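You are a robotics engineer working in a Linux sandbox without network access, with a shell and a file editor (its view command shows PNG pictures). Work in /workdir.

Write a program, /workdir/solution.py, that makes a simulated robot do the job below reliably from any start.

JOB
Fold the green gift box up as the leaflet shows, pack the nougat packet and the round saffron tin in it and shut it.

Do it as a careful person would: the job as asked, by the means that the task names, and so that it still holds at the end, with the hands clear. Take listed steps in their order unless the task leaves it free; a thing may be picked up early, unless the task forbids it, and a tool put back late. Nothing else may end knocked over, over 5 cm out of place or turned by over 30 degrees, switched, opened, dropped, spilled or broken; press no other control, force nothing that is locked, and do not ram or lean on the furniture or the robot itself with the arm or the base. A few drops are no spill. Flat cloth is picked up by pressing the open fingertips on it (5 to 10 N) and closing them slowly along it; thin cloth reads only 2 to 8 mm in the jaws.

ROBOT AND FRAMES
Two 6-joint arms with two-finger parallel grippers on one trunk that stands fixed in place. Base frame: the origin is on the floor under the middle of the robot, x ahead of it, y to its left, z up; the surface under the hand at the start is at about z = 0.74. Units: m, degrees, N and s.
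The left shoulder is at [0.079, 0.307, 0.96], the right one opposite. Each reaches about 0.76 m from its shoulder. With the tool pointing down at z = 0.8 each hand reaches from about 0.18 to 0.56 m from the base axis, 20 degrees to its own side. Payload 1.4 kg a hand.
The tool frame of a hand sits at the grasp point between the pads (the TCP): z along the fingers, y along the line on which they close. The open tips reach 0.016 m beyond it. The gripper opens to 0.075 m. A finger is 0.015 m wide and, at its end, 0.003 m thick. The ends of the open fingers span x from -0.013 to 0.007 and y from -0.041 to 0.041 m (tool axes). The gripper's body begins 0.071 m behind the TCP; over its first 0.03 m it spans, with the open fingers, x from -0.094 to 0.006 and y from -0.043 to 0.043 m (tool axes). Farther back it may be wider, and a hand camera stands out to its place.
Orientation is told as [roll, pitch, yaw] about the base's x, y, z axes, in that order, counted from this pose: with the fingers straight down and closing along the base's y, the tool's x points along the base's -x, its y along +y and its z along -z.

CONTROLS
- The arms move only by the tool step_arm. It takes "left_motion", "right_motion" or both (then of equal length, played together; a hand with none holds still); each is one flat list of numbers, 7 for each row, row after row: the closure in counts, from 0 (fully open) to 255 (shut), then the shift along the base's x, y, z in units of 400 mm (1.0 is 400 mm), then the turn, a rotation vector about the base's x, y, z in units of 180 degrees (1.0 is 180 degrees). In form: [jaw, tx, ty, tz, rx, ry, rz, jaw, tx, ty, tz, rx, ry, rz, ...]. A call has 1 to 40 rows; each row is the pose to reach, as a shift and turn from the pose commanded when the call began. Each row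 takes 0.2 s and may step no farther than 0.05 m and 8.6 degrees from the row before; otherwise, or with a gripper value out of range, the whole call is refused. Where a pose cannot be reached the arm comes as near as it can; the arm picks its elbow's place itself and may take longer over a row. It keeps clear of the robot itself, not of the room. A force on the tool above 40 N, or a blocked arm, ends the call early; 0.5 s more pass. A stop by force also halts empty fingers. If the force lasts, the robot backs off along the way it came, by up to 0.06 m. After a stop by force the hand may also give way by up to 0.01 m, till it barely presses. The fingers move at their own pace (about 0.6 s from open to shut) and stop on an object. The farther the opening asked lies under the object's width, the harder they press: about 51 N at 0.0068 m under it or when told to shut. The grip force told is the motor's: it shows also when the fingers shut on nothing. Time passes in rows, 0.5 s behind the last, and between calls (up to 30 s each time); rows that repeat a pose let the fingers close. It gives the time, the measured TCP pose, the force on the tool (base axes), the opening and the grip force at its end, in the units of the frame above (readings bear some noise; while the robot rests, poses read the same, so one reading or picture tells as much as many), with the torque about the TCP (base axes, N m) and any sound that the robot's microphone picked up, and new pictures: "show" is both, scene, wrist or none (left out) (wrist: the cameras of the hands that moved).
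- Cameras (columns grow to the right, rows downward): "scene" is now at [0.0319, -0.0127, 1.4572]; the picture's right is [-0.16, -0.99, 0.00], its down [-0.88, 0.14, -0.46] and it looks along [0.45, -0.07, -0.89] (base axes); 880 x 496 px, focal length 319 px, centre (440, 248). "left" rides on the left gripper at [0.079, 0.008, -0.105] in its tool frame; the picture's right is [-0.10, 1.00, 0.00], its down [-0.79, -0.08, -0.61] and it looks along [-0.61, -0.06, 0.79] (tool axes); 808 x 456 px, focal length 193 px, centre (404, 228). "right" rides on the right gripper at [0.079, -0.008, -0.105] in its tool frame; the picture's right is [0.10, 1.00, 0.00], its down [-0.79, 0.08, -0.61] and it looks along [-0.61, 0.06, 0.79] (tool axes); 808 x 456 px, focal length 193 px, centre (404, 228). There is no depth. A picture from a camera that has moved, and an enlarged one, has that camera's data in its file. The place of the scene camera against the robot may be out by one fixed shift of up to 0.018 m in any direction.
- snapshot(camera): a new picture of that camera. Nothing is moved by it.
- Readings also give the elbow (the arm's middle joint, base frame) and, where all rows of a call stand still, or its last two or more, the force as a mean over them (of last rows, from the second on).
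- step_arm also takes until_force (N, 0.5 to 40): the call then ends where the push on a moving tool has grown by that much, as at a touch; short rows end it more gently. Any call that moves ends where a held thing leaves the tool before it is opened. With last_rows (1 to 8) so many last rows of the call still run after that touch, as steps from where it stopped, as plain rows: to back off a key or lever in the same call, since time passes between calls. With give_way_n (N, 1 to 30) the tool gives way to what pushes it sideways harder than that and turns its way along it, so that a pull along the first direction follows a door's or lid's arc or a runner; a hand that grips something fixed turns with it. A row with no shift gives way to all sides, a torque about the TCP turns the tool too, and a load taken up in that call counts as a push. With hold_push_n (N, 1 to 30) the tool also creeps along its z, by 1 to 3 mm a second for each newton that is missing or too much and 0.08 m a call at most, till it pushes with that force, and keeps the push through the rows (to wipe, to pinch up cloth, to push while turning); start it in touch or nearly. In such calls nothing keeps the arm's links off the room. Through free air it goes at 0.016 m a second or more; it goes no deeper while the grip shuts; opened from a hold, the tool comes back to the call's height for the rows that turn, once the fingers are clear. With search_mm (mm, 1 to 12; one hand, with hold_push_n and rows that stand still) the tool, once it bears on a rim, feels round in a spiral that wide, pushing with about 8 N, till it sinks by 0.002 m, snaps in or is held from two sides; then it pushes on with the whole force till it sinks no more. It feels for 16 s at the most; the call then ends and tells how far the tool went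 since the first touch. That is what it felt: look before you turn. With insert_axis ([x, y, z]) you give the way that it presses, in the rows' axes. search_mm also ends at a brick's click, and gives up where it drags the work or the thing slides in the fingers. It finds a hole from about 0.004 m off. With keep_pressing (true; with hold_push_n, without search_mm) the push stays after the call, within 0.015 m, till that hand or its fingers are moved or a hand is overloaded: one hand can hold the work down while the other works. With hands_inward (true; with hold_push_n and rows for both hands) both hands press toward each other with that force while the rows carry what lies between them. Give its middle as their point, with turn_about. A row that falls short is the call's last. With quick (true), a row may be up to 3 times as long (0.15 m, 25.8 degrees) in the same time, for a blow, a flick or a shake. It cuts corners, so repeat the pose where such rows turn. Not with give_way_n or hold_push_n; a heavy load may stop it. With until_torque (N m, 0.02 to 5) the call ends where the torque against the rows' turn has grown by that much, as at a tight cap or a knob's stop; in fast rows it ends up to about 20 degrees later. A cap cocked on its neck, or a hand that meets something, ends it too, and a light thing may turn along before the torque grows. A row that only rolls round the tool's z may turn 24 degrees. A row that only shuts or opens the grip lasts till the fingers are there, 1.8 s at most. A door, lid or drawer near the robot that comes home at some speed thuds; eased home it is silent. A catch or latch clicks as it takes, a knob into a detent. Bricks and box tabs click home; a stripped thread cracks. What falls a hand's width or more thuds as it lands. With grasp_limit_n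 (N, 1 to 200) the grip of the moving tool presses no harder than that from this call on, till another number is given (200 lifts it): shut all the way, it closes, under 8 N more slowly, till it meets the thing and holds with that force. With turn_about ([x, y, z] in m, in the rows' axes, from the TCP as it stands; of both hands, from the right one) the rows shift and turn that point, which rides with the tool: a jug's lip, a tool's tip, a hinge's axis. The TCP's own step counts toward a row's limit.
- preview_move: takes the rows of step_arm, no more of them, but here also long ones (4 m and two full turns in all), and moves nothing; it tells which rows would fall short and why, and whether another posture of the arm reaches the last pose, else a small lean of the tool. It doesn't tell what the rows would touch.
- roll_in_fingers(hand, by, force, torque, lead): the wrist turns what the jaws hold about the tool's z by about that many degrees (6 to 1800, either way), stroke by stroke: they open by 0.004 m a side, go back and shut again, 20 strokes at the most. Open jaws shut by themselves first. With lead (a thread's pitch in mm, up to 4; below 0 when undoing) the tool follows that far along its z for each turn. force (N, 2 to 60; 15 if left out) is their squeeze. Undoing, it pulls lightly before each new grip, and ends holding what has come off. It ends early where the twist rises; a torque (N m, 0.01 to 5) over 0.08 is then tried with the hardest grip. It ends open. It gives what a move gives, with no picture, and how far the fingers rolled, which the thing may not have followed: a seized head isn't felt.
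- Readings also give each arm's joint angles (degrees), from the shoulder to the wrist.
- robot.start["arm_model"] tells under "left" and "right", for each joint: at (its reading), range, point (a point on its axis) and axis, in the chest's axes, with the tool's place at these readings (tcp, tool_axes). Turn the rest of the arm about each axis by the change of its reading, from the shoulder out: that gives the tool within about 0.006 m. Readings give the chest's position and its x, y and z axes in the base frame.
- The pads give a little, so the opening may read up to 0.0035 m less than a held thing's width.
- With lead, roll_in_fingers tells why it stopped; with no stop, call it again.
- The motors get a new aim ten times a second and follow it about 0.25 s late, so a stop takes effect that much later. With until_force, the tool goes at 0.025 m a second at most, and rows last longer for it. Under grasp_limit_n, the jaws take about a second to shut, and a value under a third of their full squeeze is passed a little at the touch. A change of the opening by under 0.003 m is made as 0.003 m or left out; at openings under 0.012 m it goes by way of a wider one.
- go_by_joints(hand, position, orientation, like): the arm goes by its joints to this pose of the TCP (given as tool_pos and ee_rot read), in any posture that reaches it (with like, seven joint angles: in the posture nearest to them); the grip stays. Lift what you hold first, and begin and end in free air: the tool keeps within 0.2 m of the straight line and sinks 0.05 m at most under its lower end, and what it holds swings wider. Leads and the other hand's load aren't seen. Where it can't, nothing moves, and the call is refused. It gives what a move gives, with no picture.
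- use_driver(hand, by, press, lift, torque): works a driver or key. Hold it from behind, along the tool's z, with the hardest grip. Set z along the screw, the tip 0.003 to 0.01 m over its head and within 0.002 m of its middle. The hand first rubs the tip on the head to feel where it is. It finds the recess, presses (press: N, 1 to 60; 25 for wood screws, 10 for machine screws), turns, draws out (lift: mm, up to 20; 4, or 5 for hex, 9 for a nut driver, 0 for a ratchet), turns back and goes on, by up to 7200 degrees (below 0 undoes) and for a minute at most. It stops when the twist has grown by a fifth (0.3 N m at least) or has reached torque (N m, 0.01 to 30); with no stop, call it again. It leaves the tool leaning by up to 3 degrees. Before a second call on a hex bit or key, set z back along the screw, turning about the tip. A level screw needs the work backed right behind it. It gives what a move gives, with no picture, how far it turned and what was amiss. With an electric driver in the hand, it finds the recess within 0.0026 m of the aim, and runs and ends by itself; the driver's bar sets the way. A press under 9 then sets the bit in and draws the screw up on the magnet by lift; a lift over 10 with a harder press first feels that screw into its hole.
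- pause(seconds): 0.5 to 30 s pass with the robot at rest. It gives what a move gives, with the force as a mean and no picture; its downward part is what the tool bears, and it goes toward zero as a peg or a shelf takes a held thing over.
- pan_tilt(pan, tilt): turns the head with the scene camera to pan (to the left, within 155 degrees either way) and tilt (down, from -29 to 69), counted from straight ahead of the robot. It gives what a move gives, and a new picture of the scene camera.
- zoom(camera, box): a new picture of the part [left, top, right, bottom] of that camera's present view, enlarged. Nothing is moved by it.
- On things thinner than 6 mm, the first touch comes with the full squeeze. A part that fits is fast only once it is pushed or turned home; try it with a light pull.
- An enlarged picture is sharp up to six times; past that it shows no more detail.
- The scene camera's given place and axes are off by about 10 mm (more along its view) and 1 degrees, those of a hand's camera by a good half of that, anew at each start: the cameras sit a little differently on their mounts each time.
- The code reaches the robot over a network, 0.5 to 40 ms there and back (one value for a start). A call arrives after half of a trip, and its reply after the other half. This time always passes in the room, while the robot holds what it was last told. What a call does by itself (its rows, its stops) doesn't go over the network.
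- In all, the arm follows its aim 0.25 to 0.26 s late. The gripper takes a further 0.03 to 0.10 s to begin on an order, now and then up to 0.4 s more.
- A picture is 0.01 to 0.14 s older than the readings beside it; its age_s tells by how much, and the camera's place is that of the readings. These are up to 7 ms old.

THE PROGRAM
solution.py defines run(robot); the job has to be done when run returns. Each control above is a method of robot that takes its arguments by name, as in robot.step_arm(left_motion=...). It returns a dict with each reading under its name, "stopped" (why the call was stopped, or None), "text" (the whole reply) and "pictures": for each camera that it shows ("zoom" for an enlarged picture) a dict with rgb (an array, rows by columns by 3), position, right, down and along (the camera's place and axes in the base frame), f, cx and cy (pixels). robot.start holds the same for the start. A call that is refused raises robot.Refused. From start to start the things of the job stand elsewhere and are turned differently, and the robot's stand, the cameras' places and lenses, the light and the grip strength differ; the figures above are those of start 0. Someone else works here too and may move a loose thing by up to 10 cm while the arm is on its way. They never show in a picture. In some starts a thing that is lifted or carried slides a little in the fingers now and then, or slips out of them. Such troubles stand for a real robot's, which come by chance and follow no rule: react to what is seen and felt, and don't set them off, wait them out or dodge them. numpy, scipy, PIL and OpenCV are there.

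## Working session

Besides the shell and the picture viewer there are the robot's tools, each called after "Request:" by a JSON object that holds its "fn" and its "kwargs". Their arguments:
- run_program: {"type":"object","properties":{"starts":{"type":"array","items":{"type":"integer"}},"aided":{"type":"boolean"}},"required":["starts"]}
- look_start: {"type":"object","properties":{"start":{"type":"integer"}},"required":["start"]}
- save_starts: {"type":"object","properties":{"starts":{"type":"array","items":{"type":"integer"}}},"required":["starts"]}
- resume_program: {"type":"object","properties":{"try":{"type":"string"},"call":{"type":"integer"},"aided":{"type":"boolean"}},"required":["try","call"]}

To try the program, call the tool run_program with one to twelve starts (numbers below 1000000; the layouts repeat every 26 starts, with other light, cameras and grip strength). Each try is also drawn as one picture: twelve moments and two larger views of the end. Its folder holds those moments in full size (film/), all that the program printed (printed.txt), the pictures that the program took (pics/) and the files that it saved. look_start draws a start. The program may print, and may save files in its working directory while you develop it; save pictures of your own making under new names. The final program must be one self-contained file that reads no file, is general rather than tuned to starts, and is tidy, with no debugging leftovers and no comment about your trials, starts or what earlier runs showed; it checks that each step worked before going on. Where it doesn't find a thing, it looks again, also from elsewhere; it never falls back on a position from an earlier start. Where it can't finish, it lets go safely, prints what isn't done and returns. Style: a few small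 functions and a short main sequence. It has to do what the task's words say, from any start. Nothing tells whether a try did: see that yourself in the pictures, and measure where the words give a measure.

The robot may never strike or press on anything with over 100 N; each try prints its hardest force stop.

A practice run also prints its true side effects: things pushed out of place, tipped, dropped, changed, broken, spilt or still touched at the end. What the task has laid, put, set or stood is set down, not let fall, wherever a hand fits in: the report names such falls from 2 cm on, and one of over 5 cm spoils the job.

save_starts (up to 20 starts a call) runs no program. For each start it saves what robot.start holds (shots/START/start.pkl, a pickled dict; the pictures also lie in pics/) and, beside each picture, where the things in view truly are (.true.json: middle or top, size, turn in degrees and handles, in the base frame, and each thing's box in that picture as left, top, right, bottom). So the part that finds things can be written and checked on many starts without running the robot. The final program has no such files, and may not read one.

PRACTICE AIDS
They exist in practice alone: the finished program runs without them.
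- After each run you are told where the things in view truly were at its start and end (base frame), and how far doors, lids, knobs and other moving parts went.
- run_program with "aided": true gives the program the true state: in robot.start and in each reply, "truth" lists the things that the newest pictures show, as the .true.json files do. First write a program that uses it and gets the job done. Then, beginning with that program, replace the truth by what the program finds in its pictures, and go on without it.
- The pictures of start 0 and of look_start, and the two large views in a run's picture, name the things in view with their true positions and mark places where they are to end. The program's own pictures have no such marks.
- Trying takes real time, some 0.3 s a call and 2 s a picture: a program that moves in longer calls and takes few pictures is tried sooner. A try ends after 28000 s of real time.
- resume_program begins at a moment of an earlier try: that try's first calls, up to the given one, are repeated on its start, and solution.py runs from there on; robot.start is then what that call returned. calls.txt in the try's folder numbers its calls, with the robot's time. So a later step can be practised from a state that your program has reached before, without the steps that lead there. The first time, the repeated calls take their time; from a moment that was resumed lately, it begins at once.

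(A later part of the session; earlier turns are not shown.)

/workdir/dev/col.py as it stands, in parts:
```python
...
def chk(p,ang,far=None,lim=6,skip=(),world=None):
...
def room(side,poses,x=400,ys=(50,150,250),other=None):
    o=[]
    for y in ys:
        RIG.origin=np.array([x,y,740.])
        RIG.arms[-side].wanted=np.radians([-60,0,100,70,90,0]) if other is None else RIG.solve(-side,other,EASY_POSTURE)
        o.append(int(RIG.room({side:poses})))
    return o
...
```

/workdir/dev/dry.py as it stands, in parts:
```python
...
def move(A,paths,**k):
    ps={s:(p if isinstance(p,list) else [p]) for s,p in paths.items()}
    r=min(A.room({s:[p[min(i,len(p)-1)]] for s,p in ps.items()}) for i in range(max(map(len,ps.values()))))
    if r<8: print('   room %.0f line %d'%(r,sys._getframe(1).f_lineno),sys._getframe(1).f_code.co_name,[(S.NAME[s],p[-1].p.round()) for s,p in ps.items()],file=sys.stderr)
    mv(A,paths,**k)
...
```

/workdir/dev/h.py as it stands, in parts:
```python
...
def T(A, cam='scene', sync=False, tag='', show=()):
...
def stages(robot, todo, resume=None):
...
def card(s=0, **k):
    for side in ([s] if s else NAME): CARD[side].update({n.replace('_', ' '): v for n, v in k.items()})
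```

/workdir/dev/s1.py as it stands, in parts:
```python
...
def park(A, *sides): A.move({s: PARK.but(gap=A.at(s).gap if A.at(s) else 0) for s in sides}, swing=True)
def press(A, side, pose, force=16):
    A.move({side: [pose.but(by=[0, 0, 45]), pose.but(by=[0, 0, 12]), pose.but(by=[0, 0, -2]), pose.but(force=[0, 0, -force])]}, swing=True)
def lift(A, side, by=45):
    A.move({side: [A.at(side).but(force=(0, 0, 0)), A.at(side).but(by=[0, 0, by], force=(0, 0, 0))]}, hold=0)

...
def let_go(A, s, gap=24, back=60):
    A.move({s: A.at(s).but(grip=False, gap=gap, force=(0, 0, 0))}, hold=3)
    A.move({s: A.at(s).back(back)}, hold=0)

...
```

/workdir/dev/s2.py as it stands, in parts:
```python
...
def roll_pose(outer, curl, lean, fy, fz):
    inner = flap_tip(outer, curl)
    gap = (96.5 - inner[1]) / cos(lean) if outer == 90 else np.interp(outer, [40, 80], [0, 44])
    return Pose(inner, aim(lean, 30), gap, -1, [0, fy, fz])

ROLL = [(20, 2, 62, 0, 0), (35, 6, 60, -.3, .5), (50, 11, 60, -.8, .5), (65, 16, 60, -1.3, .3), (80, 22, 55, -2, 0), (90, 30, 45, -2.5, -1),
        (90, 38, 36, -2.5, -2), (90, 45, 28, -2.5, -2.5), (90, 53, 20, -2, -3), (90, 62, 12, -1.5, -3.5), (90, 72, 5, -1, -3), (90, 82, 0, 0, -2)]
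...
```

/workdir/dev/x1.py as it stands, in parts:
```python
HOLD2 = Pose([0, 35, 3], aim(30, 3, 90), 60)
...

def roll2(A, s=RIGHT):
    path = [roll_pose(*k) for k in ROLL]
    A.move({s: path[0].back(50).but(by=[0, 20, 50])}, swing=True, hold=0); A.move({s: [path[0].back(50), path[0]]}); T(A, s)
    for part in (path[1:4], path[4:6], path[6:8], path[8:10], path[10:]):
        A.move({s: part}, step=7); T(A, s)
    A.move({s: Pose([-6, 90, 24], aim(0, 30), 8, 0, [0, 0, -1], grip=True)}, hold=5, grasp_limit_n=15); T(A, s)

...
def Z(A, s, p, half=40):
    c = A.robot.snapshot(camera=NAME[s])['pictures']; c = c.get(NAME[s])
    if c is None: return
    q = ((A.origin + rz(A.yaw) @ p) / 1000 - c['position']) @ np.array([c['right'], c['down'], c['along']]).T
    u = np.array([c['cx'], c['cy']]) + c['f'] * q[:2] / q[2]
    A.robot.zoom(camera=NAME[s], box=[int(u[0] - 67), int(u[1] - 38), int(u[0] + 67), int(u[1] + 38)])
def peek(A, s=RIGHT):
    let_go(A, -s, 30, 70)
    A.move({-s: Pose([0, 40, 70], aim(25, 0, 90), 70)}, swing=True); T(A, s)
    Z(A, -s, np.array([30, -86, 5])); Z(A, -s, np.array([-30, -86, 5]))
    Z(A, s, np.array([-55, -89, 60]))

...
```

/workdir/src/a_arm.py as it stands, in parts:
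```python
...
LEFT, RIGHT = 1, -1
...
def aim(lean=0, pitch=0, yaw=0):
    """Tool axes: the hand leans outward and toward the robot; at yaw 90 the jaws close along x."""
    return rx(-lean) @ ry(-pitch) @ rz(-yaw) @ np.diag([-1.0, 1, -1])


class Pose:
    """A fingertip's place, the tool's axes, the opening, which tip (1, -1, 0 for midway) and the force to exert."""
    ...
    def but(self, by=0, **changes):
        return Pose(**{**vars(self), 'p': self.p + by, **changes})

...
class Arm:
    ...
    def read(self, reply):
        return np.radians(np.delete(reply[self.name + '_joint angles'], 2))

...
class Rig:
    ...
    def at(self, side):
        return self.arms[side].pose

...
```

View /workdir/runs/075_start0/pics/356_zoom.png

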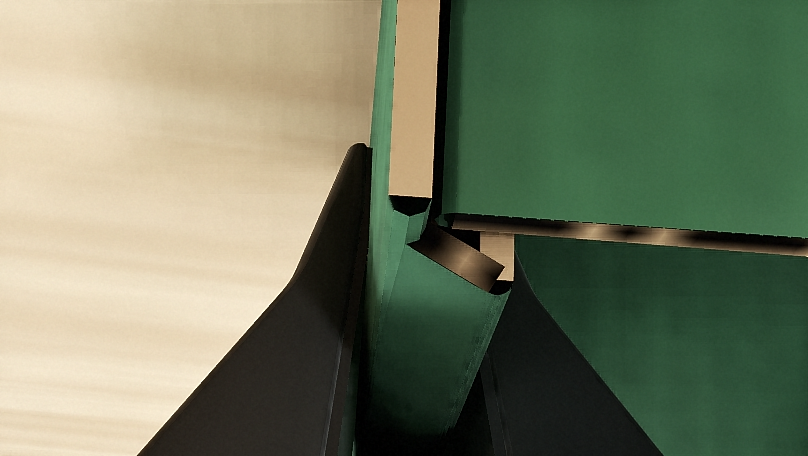

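View /workdir/runs/075_start0/pics/352_zoom.png

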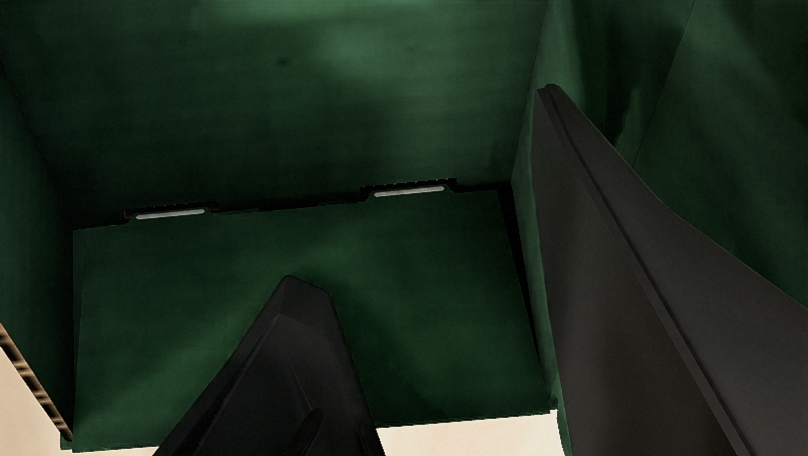

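```bash
cd /workdir; grep -H "RWT=[3-9][0-9]" runs/0[4-6]*/printed.txt | cut -c6-190 | sed 's/_start0.printed.txt//' | head -70
```

```text
062:T193  BW=78 FW=80 L=-21 LBE=-29 LFE=-35 RFE=106 RIW=13 RLW=-3 ROW=93 RWT=37 box [0. 0. 1.] 0.0 tilt 0 | l[-9.  2. -0.] w60 r[ 1. -5.  7.] w55
062:T195  BW=79 FW=80 L=-21 LBE=-29 LFE=-35 RFE=108 RIW=13 RLW=-3 ROW=93 RWT=63 box [0. 0. 1.] 0.0 tilt 0 | l[-9.  2. -0.] w60 r[ 2. -6.  7.] w52
062:T197  BW=78 FW=80 L=-21 LBE=-29 LFE=-35 RFE=103 RIW=51 RLW=-3 ROW=92 RWT=64 box [0. 0. 1.] 0.0 tilt 0 | l[-9.  2. -0.] w60 r[ 3. -6.  6.] w43
063:T193  BW=78 FW=80 LBE=-29 LFE=-35 RBE=104 RFE=108 RIW=14 RLW=-3 ROW=93 RWT=35 box [0. 0. 1.] 0.0 tilt 0 | l[-9.  2. -0.] w60 r[ 3. -4.  9.] w55
063:T195  BW=79 FW=80 LBE=-29 LFE=-35 RBE=104 RFE=108 RIW=13 RLW=-3 ROW=93 RWT=62 box [0. 0. 1.] 0.0 tilt 0 | l[-9.  2. -0.] w60 r[ 4. -6.  8.] w52
063:T197  BW=79 FW=80 LBE=-29 LFE=-35 RBE=101 RFE=104 RIW=49 RLW=-3 ROW=92 RWT=64 box [0. 0. 1.] 0.0 tilt 0 | l[-9.  2. -0.] w60 r[ 4. -6.  6.] w43
063:T200  BW=79 FW=80 LBE=-29 LFE=-35 RBE=92 RFE=92 RIW=100 RLW=-3 ROW=90 RWT=56 box [0. 0. 1.] 0.0 tilt 0 | l[-7.  1.  1.] w60 r[ 5. -4.  9.] w23
063:T202  BW=80 FW=80 LBE=-29 LFE=-35 RBE=90 RFE=90 RIW=121 RLW=-3 ROW=90 RWT=56 box [1. 1. 1.] 0.0 tilt 0 | l[-8.  1.  1.] w60 r[ 8. -1. 10.] w10
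063:T204  BW=81 FW=81 LBE=-29 LFE=-35 RBE=90 RFE=90 RIW=122 RLW=-3 ROW=90 RWT=57 box [1. 1. 1.] 0.0 tilt 0 | l[-8.  1.  1.] w60 r[ 6. -1.  8.] w8
063:T207  BW=84 FW=85 LBE=-28 LFE=-36 RBE=84 RFE=85 RIW=69 ROW=61 RWT=34 box [ -9. -15.   1.] -4.0 tilt 0 | l[-8.  0.  2.] w60 r[ 1.  2. -2.] w35
063:T208  BW=84 FW=85 LBE=-28 LFE=-36 RBE=84 RFE=85 RIW=69 ROW=61 RWT=34 box [ -9. -15.   1.] -4.0 tilt 0 | l[-8. -0.  2.] w60 r[ 1.  2. -2.] w35
066:T241  BW=71 FW=70 LBE=69 LFE=61 LOW=3 RBE=129 RFE=127 RIW=10 ROW=100 RWT=32 box [0. 0. 6.] 0.0 tilt 3 | l[-18.   7.  -3.] w0 r[ 1. -0.  3.] w55
066:T243  BW=70 FW=69 LBE=69 LFE=61 RBE=126 RFE=123 RIW=12 ROW=100 RWT=55 box [1. 0. 1.] 0.0 tilt 0 | l[-18.   7.  -3.] w0 r[ 1. -6.  6.] w52
066:T245  BW=69 FW=68 LBE=69 LFE=61 RBE=120 RFE=121 RIW=54 ROW=99 RWT=45 box [1. 0. 1.] 0.0 tilt 0 | l[-18.   8.  -3.] w0 r[  2. -10.  12.] w44
066:T249  BW=68 FW=68 LBE=69 LFE=61 RBE=120 RFE=118 RIW=74 ROW=99 RWT=30 box [1. 0. 1.] 0.0 tilt 0 | l[-18.   8.  -4.] w0 r[  6. -19.  31.] w34
066:T251  BW=69 FW=68 LBE=69 LFE=61 RBE=120 RFE=119 RIW=73 ROW=100 RWT=32 box [1. 0. 1.] 0.0 tilt 0 | l[-17.   7.  -3.] w0 r[  2. -17.  34.] w34
066:T254  BW=69 FW=68 LBE=69 LFE=61 RBE=84 RFE=84 RIW=62 ROW=76 RWT=38 box [ 0. -1.  1.] -1.0 tilt 0 | l[-18.   7.  -3.] w0 r[ 9. -4.  3.] w34
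066:T255  BW=69 FW=68 LBE=69 LFE=61 RBE=84 RFE=84 RIW=62 ROW=76 RWT=38 box [ 0. -1.  1.] -1.0 tilt 0 | l[-18.   7.  -3.] w0 r[ 9. -4.  3.] w34
067:T252  BW=84 FW=79 LBE=79 LFE=76 RBE=105 RFE=96 RIW=13 RLW=-3 ROW=92 RWT=38 box [3. 2. 1.] 2.0 tilt 0 | l[-7.  2.  0.] w59 r[ 1. -4.  9.] w55
067:T254  BW=84 FW=79 LBE=79 LFE=76 RBE=104 RFE=98 RIW=14 RLW=-3 ROW=92 RWT=64 box [3. 2. 1.] 3.0 tilt 0 | l[-7.  3. -0.] w59 r[ 1. -5.  6.] w53
067:T256  BW=84 FW=79 LBE=79 LFE=76 RBE=102 RFE=98 RIW=50 RLW=-3 ROW=91 RWT=68 box [3. 2. 1.] 3.0 tilt 0 | l[-7.  3. -0.] w60 r[ 3. -6.  3.] w43
067:T259  BW=84 FW=80 LBE=79 LFE=76 RBE=90 RFE=92 RIW=99 RLW=-3 ROW=90 RWT=60 box [3. 2. 1.] 3.0 tilt 0 | l[-7.  2.  0.] w59 r[ 5. -4.  7.] w22
067:T261  BW=84 FW=80 LBE=79 LFE=76 RBE=89 RFE=89 RIW=109 RLW=-3 ROW=90 RWT=61 box [3. 2. 1.] 3.0 tilt 0 | l[-8.  2. -0.] w59 r[ 6. -3.  7.] w15
067:T263  BW=84 FW=81 L=-21 LBE=79 LFE=76 RBE=90 RFE=90 RIW=120 ROW=90 RWT=59 box [3. 2. 1.] 3.0 tilt 0 | l[-8.  2. -0.] w59 r[ -3.  -1. -12.] w9
067:T266  BW=84 FW=81 L=-21 LBE=79 LFE=76 RBE=84 RFE=82 RIW=73 ROW=58 RWT=37 box [2. 2. 1.] 2.0 tilt 0 | l[-8.  2. -0.] w59 r[-1.  1. -0.] w35
067:T267  BW=84 FW=81 L=-21 LBE=79 LFE=76 RBE=84 RFE=82 RIW=73 ROW=58 RWT=37 box [2. 2. 1.] 2.0 tilt 0 | l[-8.  3. -0.] w59 r[-1.  1. -0.] w35
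069:T274  BW=92 FW=78 LBE=88 LFE=62 RBE=90 RFE=92 RIW=14 RLW=-3 ROW=90 RWT=41 box [0. 0. 1.] 0.0 tilt 0 | l[ 1.  1. -1.] w2 r[-1. -3.  6.] w55
069:T276  BW=92 FW=78 LBE=88 LFE=62 RBE=90 RFE=95 RIW=21 RLW=-3 ROW=90 RWT=60 box [0. 0. 1.] 0.0 tilt 0 | l[ 0.  2. -1.] w2 r[-0. -3.  6.] w52
069:T278  BW=92 FW=78 LBE=89 LFE=62 RBE=104 RFE=95 RIW=54 RLW=-3 ROW=91 RWT=58 box [0. 0. 1.] 0.0 tilt 0 | l[ 1.  0. -1.] w2 r[ 1. -5.  7.] w45
069:T280  BW=92 FW=78 LBE=89 LFE=62 RBE=99 RFE=94 RIW=93 RLW=-3 ROW=91 RWT=57 box [0. 0. 1.] 0.0 tilt 0 | l[ 1. -0. -1.] w2 r[ 4. -6.  9.] w26
069:T282  BW=92 FW=79 LBE=89 LFE=62 RBE=95 RFE=92 RIW=108 RLW=-3 ROW=91 RWT=53 box [0. 0. 1.] 0.0 tilt 0 | l[ 1. -0. -1.] w2 r[ 6. -5. 11.] w19
069:T284  BW=92 FW=80 LBE=89 LFE=62 RBE=90 RFE=91 RIW=118 RLW=-3 ROW=90 RWT=58 box [0. 0. 1.] 0.0 tilt 0 | l[ 1. -0. -1.] w2 r[ 4. -2. -1.] w13
069:T287  BW=92 FW=81 LBE=89 LFE=62 RBE=88 RFE=82 RIW=75 RLW=-3 ROW=60 RWT=33 box [-1.  0.  1.] -1.0 tilt 0 | l[ 1. -0. -1.] w2 r[ 3.  1. -1.] w35
069:T288  BW=92 FW=81 LBE=89 LFE=62 RBE=88 RFE=82 RIW=75 RLW=-3 ROW=60 RWT=33 box [-1.  0.  1.] -1.0 tilt 0 | l[ 1. -0. -1.] w2 r[ 3.  1. -1.] w35
```

```bash
cd /workdir; python3 - <<'E'
import re
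s=open('dev/x1.py').read()
head=s[:s.index('def roll2')]
z=s[s.index('def Z('):s.index('def peek')]
open('dev/x1.py','w').write(head+z+'''
DEC = 1
def roll5(A, s=RIGHT):
    card(front=88, back=88, lid=-18, front_ear=80, back_ear=80); card(RIGHT, outer=46)
    let_go(A, -s, 30, 70); T(A, sync=True)
    press(A, -s, HOLD2, 18); T(A, sync=True)
    path = [roll_pose(*k) for k in ROLL[2:]]
    A.move({s: [path[0].but(by=[0, 25, 0]), path[0]]}); T(A, s)
    for part in (path[1:4], path[4:6], path[6:7], path[7:8], path[8:9], path[9:]):
        A.move({s: part}, step=7); T(A, s)

def click(A, s=RIGHT):
    A.move({s: Pose([-6, 82, 20], aim(-10, 30), 24, -1, [0, 0, -2])}, step=5, hold=2); T(A, s)
    A.move({s: Pose([-6, 85.5, 18], aim(-10, 30), 17, -1, [0, 0, -2])}, step=5, hold=2); T(A, s)
    A.move({s: A.at(s).but(gap=12, grip=True)}, hold=5, grasp_limit_n=12); T(A, s); print(A.reply['right_grasp_force'])
    for f in (7, 12, 18):
        A.move({s: A.at(s).but(force=[0, 0, -f])}, hold=3); T(A, s)
    A.move({s: A.at(s).but(force=[0, 0, -2])}, hold=1)
    let_go(A, s, 35, 70); T(A, s)

def run(robot):
    stages(robot, [roll5, click], ('070_start0', 'capture'))
''')
E
./b.sh src/a_arm.py src/b_card.py dev/h.py dev/s1.py dev/s2.py dev/x1.py; python3 dev/dry.py
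```

```text
[345, 50, 740.0]
   swing left {'front/f-': ([-15, 60, 52], [0.16, -0.34, -0.93]), 'front ear/f+': ([-21, 71, 55], [0.22, -0.25, -0.94]), 'back ear/f+': ([-20, 68, 54], [0.2, -0.27, -0.94])} from [-26.  90.  68.] line 394 press roll5 605
   room 7 line 612 click [('right', array([-6., 82., 20.]))]
   room 6 line 613 click [('right', array([-6., 86., 18.]))]
   room 4 line 614 click [('right', array([-6., 86., 18.]))]
   room 4 line 616 click [('right', array([-6., 86., 18.]))]
   room 4 line 616 click [('right', array([-6., 86., 18.]))]
   room 4 line 616 click [('right', array([-6., 86., 18.]))]
   room 4 line 617 click [('right', array([-6., 86., 18.]))]
ok
```

```bash
cd /workdir; sed -i 's/let_go(A, -s, 30, 70); T(A, sync=True)/let_go(A, -s, 30, 90); A.move({-s: HOLD2.but(by=[0, 20, 85])}); T(A, sync=True)/; s/aim(-10, 30)/aim(-10, 26)/g' dev/x1.py; ./b.sh src/a_arm.py src/b_card.py dev/h.py dev/s1.py dev/s2.py dev/x1.py; python3 dev/dry.py
```

```text
[345, 50, 740.0]
   room 6 line 612 click [('right', array([-6., 82., 20.]))]
   room 5 line 613 click [('right', array([-6., 86., 18.]))]
   room 3 line 614 click [('right', array([-6., 86., 18.]))]
   room 3 line 616 click [('right', array([-6., 86., 18.]))]
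   room 3 line 616 click [('right', array([-6., 86., 18.]))]
   room 3 line 616 click [('right', array([-6., 86., 18.]))]
   room 3 line 617 click [('right', array([-6., 86., 18.]))]
ok
```

Request:
{"fn": "resume_program", "kwargs": {"try": "070_start0", "call": 272, "aided": true}}

```text
start 0: the program ran to its end; ended at 577 s after 36 calls; force stops 0; side effects: gift box is still touched; gift box right inner is still touched; picture: runs/076_start0/film.png
truly, at the start (base frame, m): green gift box middle [0.345, 0.05, 0.741], turned -90.0 degrees; nougat packet middle [0.385, -0.315, 0.756], turned -75.0 degrees; green gift box inside top [0.349, 0.05, 0.743], turned -90.0 degrees; round saffron tin middle [0.296, -0.338, 0.756], turned -75.0 degrees; sweets board middle [0.339, -0.327, 0.744], turned -75.0 degrees; green gift box left inner wall middle [0.345, 0.238, 0.741], turned to 0.0 degrees (shut 90.0, open 0.0); green gift box left wall top middle [0.345, 0.206, 0.741], turned to 0.0 degrees (shut 90.0, open 0.0); green gift box right inner wall middle [0.345, -0.138, 0.741], turned to 0.0 degrees (shut 90.0, open 0.0); green gift box left outer wall middle [0.345, 0.173, 0.741], turned to -0.0 degrees (shut 90.0, open 0.0); green gift box right wall top middle [0.345, -0.106, 0.741], turned to 0.0 degrees (shut 90.0, open 0.0); green gift box left front ear middle [0.26, 0.165, 0.741], turned to -0.0 degrees (shut 90.0, open 0.0); green gift box right outer wall middle [0.345, -0.073, 0.741], turned to -0.0 degrees (shut 90.0, open 0.0); green gift box left back ear middle [0.43, 0.165, 0.741], turned to 0.0 degrees (shut 90.0, open 0.0); green gift box right back ear middle [0.43, -0.065, 0.741], turned to 0.0 degrees (shut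 90.0, open 0.0); green gift box right front ear middle [0.26, -0.065, 0.741], turned to -0.0 degrees (shut 90.0, open 0.0); green gift box right lid wing middle [0.516, -0.054, 0.741], turned to 0.0 degrees (shut 90.0, open 0.0)
truly, at the end (base frame, m): green gift box middle [0.387, 0.134, 0.741], turned -84.0 degrees; nougat packet middle [0.385, -0.315, 0.756], turned -75.0 degrees; green gift box inside top [0.391, 0.134, 0.743], turned -84.0 degrees; green gift box right inner wall middle [0.398, 0.035, 0.803], turned to 66.7 degrees (shut 90.0, open 0.0); green gift box right front ear middle [0.362, 0.037, 0.773], turned to 81.7 degrees (shut 90.0, open 0.0); green gift box left back ear middle [0.408, 0.231, 0.769], turned to 79.5 degrees (shut 90.0, open 0.0); green gift box left front ear middle [0.341, 0.225, 0.772], turned to 76.1 degrees (shut 90.0, open 0.0); green gift box right wall top middle [0.401, 0.007, 0.793], turned to 44.4 degrees (shut 90.0, open 0.0); green gift box back wall middle [0.442, 0.14, 0.771], turned to 91.2 degrees (shut 90.0, open 0.0); green gift box front wall middle [0.327, 0.127, 0.77], turned to 82.8 degrees (shut 90.0, open 0.0); green gift box right outer wall middle [0.399, 0.023, 0.765], turned to 53.7 degrees (shut 90.0, open 0.0); green gift box left outer wall middle [0.373, 0.256, 0.742], turned to 0.0 degrees (shut 90.0, open 0.0); green gift box right back ear middle [0.427, 0.047, 0.769], turned to 87.8 degrees (shut 90.0, open 0.0); green gift box left wall top middle [0.37, 0.289, 0.742], turned to 0.5 degrees (shut 90.0, open 0.0); green gift box right lid wing middle [0.473, 0.039, 0.853], turned to -3.1 degrees (shut 90.0, open 0.0); green gift box lid middle [0.46, 0.142, 0.852], turned to -20.8 degrees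 (shut 90.0, open 0.0)
truly, parts that move: green gift box left inner wall turns from 90 (shut) to 0 (open) degrees: 0 at the start, 0 to 0 on the way, -0 at the end; green gift box left wall top turns from 90 (shut) to 0 (open) degrees: 0 at the start, 0 to 0.5 on the way, 0.5 at the end; green gift box right inner wall turns from 90 (shut) to 0 (open) degrees: 0 at the start, 0 to 111.1 on the way, 66.7 at the end; green gift box left outer wall turns from 90 (shut) to 0 (open) degrees: -0 at the start, -0 to 0.2 on the way, 0 at the end; green gift box right wall top turns from 90 (shut) to 0 (open) degrees: 0 at the start, 0 to 78.7 on the way, 44.4 at the end; green gift box left front ear turns from 90 (shut) to 0 (open) degrees: -0 at the start, -0 to 88 on the way, 76.1 at the end; green gift box right outer wall turns from 90 (shut) to 0 (open) degrees: -0 at the start, -0 to 90.5 on the way, 53.7 at the end; green gift box left back ear turns from 90 (shut) to 0 (open) degrees: 0 at the start, 0 to 88.1 on the way, 79.5 at the end
8.0 RFE=81.9 RLW=-3.1 ROW=46.7 RWT=7.3 box [0. 0. 1.] 0.0 tilt 0 | l[-6.  4.  0.] w61 r[-4.  1. -3.] w11
T280  BW=92.2 FW=83.5 L=-20.9 LBE=79.5 LFE=76.1 RBE=88.4 RFE=83.4 RLW=-3.1 ROW=58.9 RWT=7.5 box [0. 0. 1.] 0.0 tilt 0 | l[-7.  4. -1.] w61 r[ 1. -3.  3.] w11
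T282  BW=92.1 FW=82.7 L=-20.9 LBE=79.5 LFE=76.1 RBE=90.2 RFE=90.1 RIW=13.0 RLW=-3.1 ROW=90.4 RWT=41.4 box [0. 0. 1.] 0.0 tilt 0 | l[-7.  5. -1.] w61 r[ 1. -3.  6.] w55
T284  BW=92.1 FW=82.7 L=-20.9 LBE=79.5 LFE=76.1 RBE=89.9 RFE=90.0 RIW=15.6 RLW=-3.1 ROW=90.4 RWT=67.1 box [0. 0. 1.] 0.0 tilt 0 | l[-7.  5. -1.] w61 r[ 1. -4.  4.] w53
T286  BW=91.7 FW=82.7 L=-20.9 LBE=79.5 LFE=76.1 RBE=89.7 RFE=89.7 RIW=31.6 RLW=-3.1 ROW=90.2 RWT=68.5 box [0. 1. 1.] 0.0 tilt 0 | l[-7.  5. -1.] w61 r[ 2. -4.  4.] w50
T288  BW=91.4 FW=82.7 L=-20.8 LBE=79.5 LFE=76.1 RBE=89.5 RFE=89.5 RIW=52.4 RLW=-3.1 ROW=89.9 RWT=70.2 box [0. 1. 1.] 0.0 tilt 0 | l[-7.  5. -1.] w61 r[ 2. -4.  2.] w42
T290  BW=91.4 FW=82.7 L=-20.8 LBE=79.5 LFE=76.1 RBE=89.5 RFE=89.5 RIW=71.7 RLW=-3.1 ROW=89.7 RWT=70.9 box [0. 1. 1.] 0.0 tilt 0 | l[-7.  5. -1.] w61 r[ 3. -3.  3.] w32
T292  BW=91.3 FW=82.7 L=-20.8 LBE=79.5 LFE=76.1 RBE=89.5 RFE=89.3 RIW=84.2 RLW=-3.1 ROW=88.7 RWT=78.7 box [0. 1. 1.] 0.0 tilt 0 | l[-7.  5. -1.] w61 r[ 2. -3.  1.] w22
== roll5 ends at call 292
T294  BW=91.3 FW=82.8 L=-20.8 LBE=79.5 LFE=76.1 RBE=90.0 RFE=92.2 RIW=90.9 RLW=-3.1 ROW=90.4 RWT=76.9 box [0. 1. 1.] 0.0 tilt 0 | l[-7.  5. -1.] w61 r[ 2. -9.  0.] w23
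T296  BW=91.2 FW=82.8 L=-20.8 LBE=79.5 LFE=76.1 RBE=92.0 RFE=90.6 RIW=106.5 RLW=-3.1 ROW=90.5 RWT=68.7 box [0. 1. 1.] 0.0 tilt 0 | l[-7.  5. -1.] w61 r[ 2. -6.  3.] w17
T298  BW=91.2 FW=82.8 L=-20.8 LBE=79.5 LFE=76.1 RBE=90.0 RFE=90.0 RIW=111.1 RLW=-3.1 ROW=90.4 RWT=68.9 box [0. 1. 1.] 0.0 tilt 0 | l[-7.  5. -1.] w61 r[ 3. -2.  3.] w14
8.6
T300  BW=91.2 FW=82.8 L=-20.8 LBE=79.5 LFE=76.1 RBE=90.0 RFE=90.0 RIW=110.9 RLW=-3.1 ROW=90.4 RWT=69.1 box [0. 1. 1.] 0.0 tilt 0 | l[-7.  5. -1.] w61 r[ 2. -2.  2.] w14
T302  BW=91.2 FW=82.8 L=-20.8 LBE=79.5 LFE=76.1 RBE=90.0 RFE=90.0 RIW=109.2 RLW=-3.1 ROW=90.4 RWT=70.8 box [0. 1. 1.] 0.0 tilt 0 | l[-7.  5. -1.] w61 r[ 1. -2.  0.] w14
T304  BW=91.2 FW=82.8 L=-20.8 LBE=79.5 LFE=76.1 RBE=90.0 RFE=90.0 RIW=108.3 RLW=-3.1 ROW=90.4 RWT=71.8 box [0. 1. 1.] 0.0 tilt 0 | l[-7.  5. -1.] w61 r[-1. -2. -4.] w14
T308  BW=91.2 FW=82.8 LBE=79.5 LFE=76.1 RBE=87.8 RFE=81.7 RIW=66.7 RLW=-3.1 ROW=53.7 RWT=44.4 box [0. 1. 1.] 0.0 tilt 0 | l[-7.  5. -1.] w61 r[ 1. -0. -3.] w36
== click ends at call 308
```

```bash
cd /workdir; python3 - <<'E'
s=open('dev/x1.py').read()
s=s[:s.index('def click')]+'''def click(A, s=RIGHT):
    A.move({s: Pose([-6, 82, 20], aim(-10, 26), 24, -1, [0, 0, -2])}, step=5, hold=2)
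    A.move({s: Pose([-6, 85.5, 18], aim(-10, 26), 17, -1, [0, 0, -2])}, step=5, hold=2); T(A, s)
    for g in (18, 30, 200):
        A.move({s: A.at(s).but(gap=12, grip=True)}, hold=6, grasp_limit_n=g); T(A, s); print(A.reply['right_grasp_force'])
    for f in (10, 20):
        A.move({s: A.at(s).but(force=[0, 0, -f])}, hold=3); T(A, s)
    A.move({s: A.at(s).but(force=[0, 0, -2])}, hold=1)
    let_go(A, s, 35, 70); T(A, s)

def run(robot):
    stages(robot, [click], ('076_start0', 'roll5'))
'''
open('dev/x1.py','w').write(s)
E
./b.sh src/a_arm.py src/b_card.py dev/h.py dev/s1.py dev/s2.py dev/x1.py; python3 dev/dry.py 2>&1 | tail -1
```

```text
ok
```

Request:
{"fn": "resume_program", "kwargs": {"try": "076_start0", "call": 292, "aided": true}}

```text
start 0: the program ran to its end; ended at 580 s after 17 calls; force stops 0; side effects: gift box is still touched; picture: runs/077_start0/film.png
truly, at the start (base frame, m): green gift box middle [0.345, 0.05, 0.741], turned -90.0 degrees; nougat packet middle [0.385, -0.315, 0.756], turned -75.0 degrees; green gift box inside top [0.349, 0.05, 0.743], turned -90.0 degrees; round saffron tin middle [0.296, -0.338, 0.756], turned -75.0 degrees; sweets board middle [0.339, -0.327, 0.744], turned -75.0 degrees; green gift box left inner wall middle [0.345, 0.238, 0.741], turned to 0.0 degrees (shut 90.0, open 0.0); green gift box left wall top middle [0.345, 0.206, 0.741], turned to 0.0 degrees (shut 90.0, open 0.0); green gift box right inner wall middle [0.345, -0.138, 0.741], turned to 0.0 degrees (shut 90.0, open 0.0); green gift box left outer wall middle [0.345, 0.173, 0.741], turned to -0.0 degrees (shut 90.0, open 0.0); green gift box right wall top middle [0.345, -0.106, 0.741], turned to 0.0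 degrees (shut 90.0, open 0.0); green gift box left front ear middle [0.26, 0.165, 0.741], turned to -0.0 degrees (shut 90.0, open 0.0); green gift box right outer wall middle [0.345, -0.073, 0.741], turned to -0.0 degrees (shut 90.0, open 0.0); green gift box left back ear middle [0.43, 0.165, 0.741], turned to 0.0 degrees (shut 90.0, open 0.0); green gift box right back ear middle [0.43, -0.065, 0.741], turned to 0.0 degrees (shut 90.0, open 0.0); green gift box right front ear middle [0.26, -0.065, 0.741], turned to -0.0 degrees (shut 90.0, open 0.0); green gift box right lid wing middle [0.516, -0.054, 0.741], turned to 0.0 degrees (shut 90.0, open 0.0)
truly, at the end (base frame, m): green gift box middle [0.386, 0.134, 0.741], turned -84.0 degrees; nougat packet middle [0.385, -0.315, 0.756], turned -75.0 degrees; green gift box inside top [0.39, 0.135, 0.743], turned -84.0 degrees; green gift box right inner wall middle [0.397, 0.033, 0.804], turned to 67.2 degrees (shut 90.0, open 0.0); green gift box left back ear middle [0.408, 0.232, 0.769], turned to 79.5 degrees (shut 90.0, open 0.0); green gift box right front ear middle [0.361, 0.037, 0.773], turned to 81.1 degrees (shut 90.0, open 0.0); green gift box left front ear middle [0.341, 0.226, 0.772], turned to 76.1 degrees (shut 90.0, open 0.0); green gift box right wall top middle [0.4, 0.006, 0.791], turned to 42.6 degrees (shut 90.0, open 0.0); green gift box back wall middle [0.442, 0.14, 0.771], turned to 91.2 degrees (shut 90.0, open 0.0); green gift box front wall middle [0.327, 0.128, 0.77], turned to 82.8 degrees (shut 90.0, open 0.0); green gift box left outer wall middle [0.374, 0.257, 0.742], turned to 0.5 degrees (shut 90.0, open 0.0); green gift box right outer wall middle [0.398, 0.023, 0.765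], turned to 51.7 degrees (shut 90.0, open 0.0); green gift box right back ear middle [0.427, 0.047, 0.769], turned to 87.6 degrees (shut 90.0, open 0.0); green gift box left wall top middle [0.37, 0.289, 0.742], turned to 0.5 degrees (shut 90.0, open 0.0); green gift box right lid wing middle [0.472, 0.039, 0.853], turned to -3.1 degrees (shut 90.0, open 0.0); green gift box lid middle [0.46, 0.142, 0.852], turned to -20.8 degrees (shut 90.0, open 0.0)
truly, parts that move: green gift box left inner wall turns from 90 (shut) to 0 (open) degrees: 0 at the start, 0 to 0 on the way, -0 at the end; green gift box left wall top turns from 90 (shut) to 0 (open) degrees: 0 at the start, 0 to 0.5 on the way, 0.5 at the end; green gift box right inner wall turns from 90 (shut) to 0 (open) degrees: 0 at the start, 0 to 113.2 on the way, 67.2 at the end; green gift box left outer wall turns from 90 (shut) to 0 (open) degrees: -0 at the start, -0 to 0.5 on the way, 0.5 at the end; green gift box right wall top turns from 90 (shut) to 0 (open) degrees: 0 at the start, 0 to 78.7 on the way, 42.6 at the end; green gift box left front ear turns from 90 (shut) to 0 (open) degrees: -0 at the start, -0 to 88 on the way, 76.1 at the end; green gift box right outer wall turns from 90 (shut) to 0 (open) degrees: -0 at the start, -0 to 90.5 on the way, 51.7 at the end; green gift box left back ear turns from 90 (shut) to 0 (open) degrees: 0 at the start, 0 to 88.1 on the way, 79.5 at the end
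T295  BW=91.2 FW=82.8 L=-20.8 LBE=79.5 LFE=76.1 RBE=93.1 RFE=91.1 RIW=100.5 RLW=-3.1 ROW=90.5 RWT=71.2 box [0. 1. 1.] 0.0 tilt 0 | l[-7.  5. -1.] w61 r[ 2. -8.  3.] w20
T297  BW=91.2 FW=82.8 L=-20.8 LBE=79.5 LFE=76.1 RBE=90.0 RFE=90.0 RIW=111.7 RLW=-3.1 ROW=90.4 RWT=68.3 box [0. 1. 1.] 0.0 tilt 0 | l[-7.  5. -1.] w61 r[ 2. -2.  4.] w13
16.6
T299  BW=91.2 FW=82.8 L=-20.8 LBE=79.5 LFE=76.1 RBE=90.0 RFE=90.0 RIW=111.9 RLW=-3.1 ROW=90.4 RWT=68.0 box [0. 1. 1.] 0.0 tilt 0 | l[-7.  5. -1.] w61 r[ 2. -2.  4.] w13
29.3
T301  BW=91.2 FW=82.8 L=-20.8 LBE=79.5 LFE=76.1 RBE=90.0 RFE=90.0 RIW=113.2 RLW=-3.1 ROW=90.5 RWT=66.7 box [0. 1. 2.] 0.0 tilt 0 | l[-6.  6. -0.] w61 r[ 3. -3.  5.] w12
51.4
T303  BW=91.2 FW=82.8 L=-20.8 LBE=79.5 LFE=76.1 RBE=90.0 RFE=90.0 RIW=112.6 RLW=-3.1 ROW=90.5 RWT=67.3 box [0. 1. 1.] 0.0 tilt 0 | l[-6.  6. -0.] w61 r[ 1. -4.  2.] w13
T305  BW=91.2 FW=82.8 L=-20.8 LBE=79.5 LFE=76.1 RBE=90.0 RFE=90.0 RIW=112.7 RLW=-3.1 ROW=90.5 RWT=67.3 box [0. 1. 1.] 0.0 tilt 0 | l[-6.  6. -0.] w61 r[-1. -4. -0.] w13
T309  BW=91.2 FW=82.8 LBE=79.5 LFE=76.1 RBE=87.6 RFE=81.1 RIW=67.2 RLW=-3.1 ROW=51.7 RWT=42.6 box [-1.  1.  1.] 0.0 tilt 0 | l[-7.  6. -0.] w61 r[-0. -0. -1.] w35
== click ends at call 309
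```

```bash
cd /workdir; cat > /tmp/t.py <<'E'
import sys; sys.path.insert(0,'/workdir/dev')
from col import *
C=dict(front=85,back=90,lid=-18,outer=90,top=70,inner=110); C['front ear']=C['back ear']=90
for lean in (0,-10,-20,-28):
  for pitch in (10,18,26):
    p=Pose([-10,85,16],aim(lean,pitch),10-lean*.5,-1)
    print(lean,pitch,'R',room(RIGHT,[p],387,(50,130,200)),room(RIGHT,[p],387,(50,130,200),Pose([0,35,3],aim(30,3,90),60)),'L',room(LEFT,[p],387,(50,130,200)),chk(p,C,skip=('inner','outer','top','front ear','back ear')))
E
python3 /tmp/t.py
```

```text
0 10 R [66, 66, 66] [30, 30, 30] L [66, 66, 66] wing/f+:-1 lid/f-:-1 wing/f-:-1 lid/body:4 wing/body:4
0 18 R [51, 51, 51] [27, 27, 27] L [51, 51, 51] 
0 26 R [39, 39, 39] [25, 25, 25] L [39, 39, 39] 
-10 10 R [66, 66, -99] [4, 8, -99] L [66, 66, 66] lid/f+:4 wing/f+:-0 lid/f-:-1 lid/body:2 wing/body:5
-10 18 R [51, 51, 41] [5, 11, 11] L [51, 51, 51] 
-10 26 R [39, 39, 39] [9, 9, 9] L [39, 39, 39] 
-20 10 R [66, 15, -99] [-26, -21, -99] L [66, 66, 66] lid/f+:-1 wing/f+:1 lid/f-:-0 lid/body:-1
-20 18 R [51, 51, -99] [-25, -18, -99] L [51, 51, 51] 
-20 26 R [39, 39, -99] [-13, -10, -99] L [39, 39, 39] 
-28 10 R [51, -99, -99] [-46, -99, -99] L [66, 66, 66] lid/f+:-1 lid/f-:-1 lid/body:-1
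-28 18 R [51, -99, -99] [-45, -99, -99] L [51, 51, 51] 
-28 26 R [39, 39, -99] [-32, -35, -99] L [39, 39, 39] 
```

```bash
cd /workdir; python3 - <<'E'
s=open('dev/x1.py').read()
s=s[:s.index('def click')]+'''def seat(A, s=RIGHT):
    A.move({s: Pose([-6, 85.5, 22], aim(-3, 26), 14, -1, [0, 0, -2])}, step=5, hold=0)
    A.move({s: A.at(s).but(gap=10, grip=True)}, hold=6, grasp_limit_n=22); T(A, s)
    A.move({s: A.at(s).but(force=[0, 0, -10])}, hold=1)
    lift(A, -s, 80); park(A, -s); T(A, s)

def click(A, s=RIGHT):
    for lean in (-10, -17, -24):
        A.move({s: A.at(s).but(axes=aim(lean, 26), gap=10 - lean * .4, force=[0, 0, -14])}, step=4, hold=2); T(A, s); print(A.reply['right_grasp_force'])
    A.move({s: A.at(s).but(axes=aim(0, 26), gap=10, force=[0, 0, -10])}, step=4, hold=2); T(A, s)
    let_go(A, s, 35, 70); T(A, s)

def run(robot):
    stages(robot, [seat, click], ('076_start0', 'roll5'))
'''
open('dev/x1.py','w').write(s)
E
./b.sh src/a_arm.py src/b_card.py dev/h.py dev/s1.py dev/s2.py dev/x1.py; python3 dev/dry.py 2>&1 | tail -4
```

```text
[345, 50, 740.0]
   room -2 line 396 lift [('left', array([ 0., 35., 83.]))]
ok
```

Request:
{"fn": "resume_program", "kwargs": {"try": "076_start0", "call": 292, "aided": true}}

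```text
start 0: the program ran to its end; ended at 570 s after 7 calls; force stops 0; side effects: gift box right side is still touched; gift box right inner is still touched; picture: runs/078_start0/film.png
truly, at the start (base frame, m): green gift box middle [0.345, 0.05, 0.741], turned -90.0 degrees; nougat packet middle [0.385, -0.315, 0.756], turned -75.0 degrees; green gift box inside top [0.349, 0.05, 0.743], turned -90.0 degrees; round saffron tin middle [0.296, -0.338, 0.756], turned -75.0 degrees; sweets board middle [0.339, -0.327, 0.744], turned -75.0 degrees; green gift box left inner wall middle [0.345, 0.238, 0.741], turned to 0.0 degrees (shut 90.0, open 0.0); green gift box left wall top middle [0.345, 0.206, 0.741], turned to 0.0 degrees (shut 90.0, open 0.0); green gift box right inner wall middle [0.345, -0.138, 0.741], turned to 0.0 degrees (shut 90.0, open 0.0); green gift box left outer wall middle [0.345, 0.173, 0.741], turned to -0.0 degrees (shut 90.0, open 0.0); green gift box right wall top middle [0.345, -0.106, 0.741], turned to 0.0 degrees (shut 90.0, open 0.0); green gift box left front ear middle [0.26, 0.165, 0.741], turned to -0.0 degrees (shut 90.0, open 0.0); green gift box right outer wall middle [0.345, -0.073, 0.741], turned to -0.0 degrees (shut 90.0, open 0.0); green gift box left back ear middle [0.43, 0.165, 0.741], turned to 0.0 degrees (shut 90.0, open 0.0); green gift box right back ear middle [0.43, -0.065, 0.741], turned to 0.0 degrees (shut 90.0, open 0.0); green gift box right front ear middle [0.26, -0.065, 0.741], turned to -0.0 degrees (shut 90.0, open 0.0); green gift box right lid wing middle [0.516, -0.054, 0.741], turned to 0.0 degrees (shut 90.0, open 0.0)
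truly, at the end (base frame, m): green gift box middle [0.387, 0.135, 0.742], turned -84.0 degrees; green gift box inside top [0.391, 0.136, 0.743], turned -84.0 degrees; green gift box right inner wall middle [0.396, 0.049, 0.774], turned to 112.3 degrees (shut 90.0, open 0.0); green gift box right outer wall middle [0.397, 0.043, 0.771], turned to 90.4 degrees (shut 90.0, open 0.0); green gift box right wall top middle [0.397, 0.046, 0.802], turned to 67.7 degrees (shut 90.0, open 0.0); green gift box right front ear middle [0.362, 0.042, 0.773], turned to 90.0 degrees (shut 90.0, open 0.0); green gift box left back ear middle [0.408, 0.233, 0.769], turned to 79.5 degrees (shut 90.0, open 0.0); green gift box left front ear middle [0.341, 0.227, 0.772], turned to 76.1 degrees (shut 90.0, open 0.0); green gift box back wall middle [0.442, 0.141, 0.771], turned to 91.2 degrees (shut 90.0, open 0.0); green gift box front wall middle [0.327, 0.129, 0.771], turned to 82.8 degrees (shut 90.0, open 0.0); green gift box left outer wall middle [0.374, 0.258, 0.742], turned to 0.0 degrees (shut 90.0, open 0.0); green gift box lid middle [0.46, 0.143, 0.852], turned to -20.8 degrees (shut 90.0, open 0.0); green gift box right lid wing middle [0.473, 0.04, 0.853], turned to -3.1 degrees (shut 90.0, open 0.0); green gift box left lid wing middle [0.45, 0.246, 0.853], turned to -1.2 degrees (shut 90.0, open 0.0); green gift box left wall top middle [0.37, 0.29, 0.742], turned to 0.5 degrees (shut 90.0, open 0.0); green gift box left inner wall middle [0.367, 0.322, 0.742], turned to -0.0 degrees (shut 90.0, open 0.0)
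truly, parts that move: green gift box left inner wall turns from 90 (shut) to 0 (open) degrees: 0 at the start, 0 to 0 on the way, -0 at the end; green gift box left wall top turns from 90 (shut) to 0 (open) degrees: 0 at the start, 0 to 0.5 on the way, 0.5 at the end; green gift box right inner wall turns from 90 (shut) to 0 (open) degrees: 0 at the start, 0 to 112.3 on the way, 112.3 at the end; green gift box left outer wall turns from 90 (shut) to 0 (open) degrees: -0 at the start, -0 to 0.1 on the way, 0 at the end; green gift box right wall top turns from 90 (shut) to 0 (open) degrees: 0 at the start, 0 to 78.7 on the way, 67.7 at the end; green gift box left front ear turns from 90 (shut) to 0 (open) degrees: -0 at the start, -0 to 76.1 on the way, 76.1 at the end; green gift box right outer wall turns from 90 (shut) to 0 (open) degrees: -0 at the start, -0 to 90.4 on the way, 90.4 at the end; green gift box left back ear turns from 90 (shut) to 0 (open) degrees: 0 at the start, 0 to 79.5 on the way, 79.5 at the end
T295  BW=91.2 FW=82.8 L=-20.8 LBE=79.5 LFE=76.1 RFE=90.0 RIW=111.6 RLW=-3.1 ROW=90.4 RWT=68.4 box [0. 1. 1.] 0.0 tilt 0 | l[-7.  5. -1.] w61 r[ 1. -3.  3.] w9
  !297 ['left hand out of reach, approached as far as the arm can: row 11 (row 11: the arm would meet the other arm; short by 0.007 m and 0.0 degrees)']
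FAILED a move ended early: left hand out of reach, approached as far as the arm can: row 11 (row 11: the arm would meet the other arm; short by 0.007 m and 0.0 degrees) [('seat', 615), ('lift', 396), ('move', 237)]
```

```bash
cd /workdir; sed -i 's/lift(A, -s, 80); park(A, -s); T(A, s)/A.move({-s: [A.at(-s).but(force=(0, 0, 0)), A.at(-s).back(95)]}, hold=0); park(A, -s); T(A, s)/' dev/x1.py; ./b.sh src/a_arm.py src/b_card.py dev/h.py dev/s1.py dev/s2.py dev/x1.py; python3 dev/dry.py 2>&1 | tail -4
```

```text
[345, 50, 740.0]
ok
```

Request:
{"fn": "resume_program", "kwargs": {"try": "076_start0", "call": 292, "aided": true}}

```text
start 0: the program ran to its end; ended at 584 s after 18 calls; force stops 0; side effects: none; picture: runs/079_start0/film.png
truly, at the start (base frame, m): green gift box middle [0.345, 0.05, 0.741], turned -90.0 degrees; nougat packet middle [0.385, -0.315, 0.756], turned -75.0 degrees; green gift box inside top [0.349, 0.05, 0.743], turned -90.0 degrees; round saffron tin middle [0.296, -0.338, 0.756], turned -75.0 degrees; sweets board middle [0.339, -0.327, 0.744], turned -75.0 degrees; green gift box left inner wall middle [0.345, 0.238, 0.741], turned to 0.0 degrees (shut 90.0, open 0.0); green gift box left wall top middle [0.345, 0.206, 0.741], turned to 0.0 degrees (shut 90.0, open 0.0); green gift box right inner wall middle [0.345, -0.138, 0.741], turned to 0.0 degrees (shut 90.0, open 0.0); green gift box left outer wall middle [0.345, 0.173, 0.741], turned to -0.0 degrees (shut 90.0, open 0.0); green gift box right wall top middle [0.345, -0.106, 0.741], turned to 0.0 degrees (shut 90.0, open 0.0); green gift box left front ear middle [0.26, 0.165, 0.741], turned to -0.0 degrees (shut 90.0, open 0.0); green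 gift box right outer wall middle [0.345, -0.073, 0.741], turned to -0.0 degrees (shut 90.0, open 0.0); green gift box left back ear middle [0.43, 0.165, 0.741], turned to 0.0 degrees (shut 90.0, open 0.0); green gift box right back ear middle [0.43, -0.065, 0.741], turned to 0.0 degrees (shut 90.0, open 0.0); green gift box right front ear middle [0.26, -0.065, 0.741], turned to -0.0 degrees (shut 90.0, open 0.0); green gift box right lid wing middle [0.516, -0.054, 0.741], turned to 0.0 degrees (shut 90.0, open 0.0)
truly, at the end (base frame, m): green gift box middle [0.381, 0.124, 0.742], turned -84.0 degrees; nougat packet middle [0.385, -0.315, 0.756], turned -75.0 degrees; green gift box inside top [0.385, 0.124, 0.743], turned -84.0 degrees; green gift box right wall top middle [0.391, 0.034, 0.801], turned to 78.1 degrees (shut 90.0, open 0.0); green gift box right front ear middle [0.359, 0.031, 0.771], turned to 89.5 degrees (shut 90.0, open 0.0); green gift box right inner wall middle [0.391, 0.038, 0.773], turned to 101.0 degrees (shut 90.0, open 0.0); green gift box right outer wall middle [0.392, 0.031, 0.771], turned to 89.6 degrees (shut 90.0, open 0.0); green gift box right lid wing middle [0.467, 0.029, 0.853], turned to -3.1 degrees (shut 90.0, open 0.0); green gift box front wall middle [0.324, 0.118, 0.771], turned to 87.9 degrees (shut 90.0, open 0.0); green gift box lid middle [0.454, 0.132, 0.852], turned to -20.5 degrees (shut 90.0, open 0.0); green gift box back wall middle [0.437, 0.13, 0.771], turned to 91.2 degrees (shut 90.0, open 0.0); green gift box tuck flap middle [0.481, 0.135, 0.929], turned to -0.0 degrees (shut 90.0, open 0.0); green gift box left lid wing middle [0.443, 0.235, 0.853], turned to -1.2 degrees (shut 90.0, open 0.0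); green gift box left front ear middle [0.338, 0.216, 0.771], turned to 75.9 degrees (shut 90.0, open 0.0); green gift box left back ear middle [0.402, 0.221, 0.769], turned to 79.3 degrees (shut 90.0, open 0.0); green gift box left inner wall middle [0.36, 0.311, 0.742], turned to -0.0 degrees (shut 90.0, open 0.0)
truly, parts that move: green gift box left inner wall turns from 90 (shut) to 0 (open) degrees: 0 at the start, 0 to 0 on the way, -0 at the end; green gift box left wall top turns from 90 (shut) to 0 (open) degrees: 0 at the start, 0 to 0.5 on the way, 0.4 at the end; green gift box right inner wall turns from 90 (shut) to 0 (open) degrees: 0 at the start, 0 to 110.7 on the way, 101 at the end; green gift box left outer wall turns from 90 (shut) to 0 (open) degrees: -0 at the start, -0 to 0.2 on the way, -0 at the end; green gift box right wall top turns from 90 (shut) to 0 (open) degrees: 0 at the start, 0 to 79.5 on the way, 78.1 at the end; green gift box left front ear turns from 90 (shut) to 0 (open) degrees: -0 at the start, -0 to 76.1 on the way, 75.9 at the end; green gift box right outer wall turns from 90 (shut) to 0 (open) degrees: -0 at the start, -0 to 90.4 on the way, 89.6 at the end; green gift box left back ear turns from 90 (shut) to 0 (open) degrees: 0 at the start, 0 to 79.5 on the way, 79.3 at the end
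T295  BW=91.3 FW=82.8 L=-20.8 LBE=79.5 LFE=76.1 RFE=90.0 RIW=110.7 RLW=-3.1 ROW=90.4 RWT=69.3 box [0. 1. 1.] 0.0 tilt 0 | l[-7.  5. -1.] w61 r[ 1. -3.  3.] w9
T299  BW=91.3 FW=82.8 L=-20.8 LBE=79.5 LFE=76.1 RFE=90.0 RIW=110.7 RLW=-3.1 ROW=90.4 RWT=69.3 box [0. 1. 1.] 0.0 tilt 0 | l[-1.  0. -1.] w61 r[ 0. -3.  1.] w9
== seat ends at call 299
T301  BW=91.3 FW=82.8 L=-20.8 LBE=79.5 LFE=76.1 RFE=90.1 RIW=105.9 RLW=-3.1 ROW=90.4 RWT=74.3 box [3. 7. 1.] 0.0 tilt 0 | l[-1. -0. -0.] w61 r[  2. -10.  -0.] w11
24.2
  !302 ['heard: click, click']
T303  BW=91.3 FW=83.0 L=-20.8 LBE=79.5 LFE=76.1 RFE=90.1 RIW=100.9 RLW=-3.1 ROW=90.4 RWT=79.4 box [3. 7. 1.] 0.0 tilt 0 | l[-1.  0.  0.] w61 r[ 2. -9. -2.] w15
25.3
T305  BW=91.3 FW=83.2 L=-20.7 LBE=79.5 LFE=76.0 RFE=90.1 RIW=100.9 RLW=-3.1 ROW=90.4 RWT=79.5 box [ 5. 15.  1.] 0.0 tilt 0 | l[-1.  0.  0.] w61 r[  5. -17.  -4.] w19
22.0
T307  BW=91.3 FW=87.5 L=-20.6 LBE=79.4 LFE=76.0 RFE=89.5 RIW=100.9 RLW=-3.1 ROW=89.7 RWT=79.5 box [1. 9. 4.] 1.0 tilt 1 | l[-1.  0.  0.] w61 r[ 4. -9. -1.] w9
T310  BW=91.2 FW=87.9 L=-20.5 LBE=79.3 LFE=75.9 RFE=89.5 RIW=101.0 RLW=-3.1 ROW=89.6 RWT=78.1 box [-6. -9.  2.] 0.0 tilt 0 | l[-1.  0.  1.] w61 r[ 1.  0. -3.] w35
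== click ends at call 310
```

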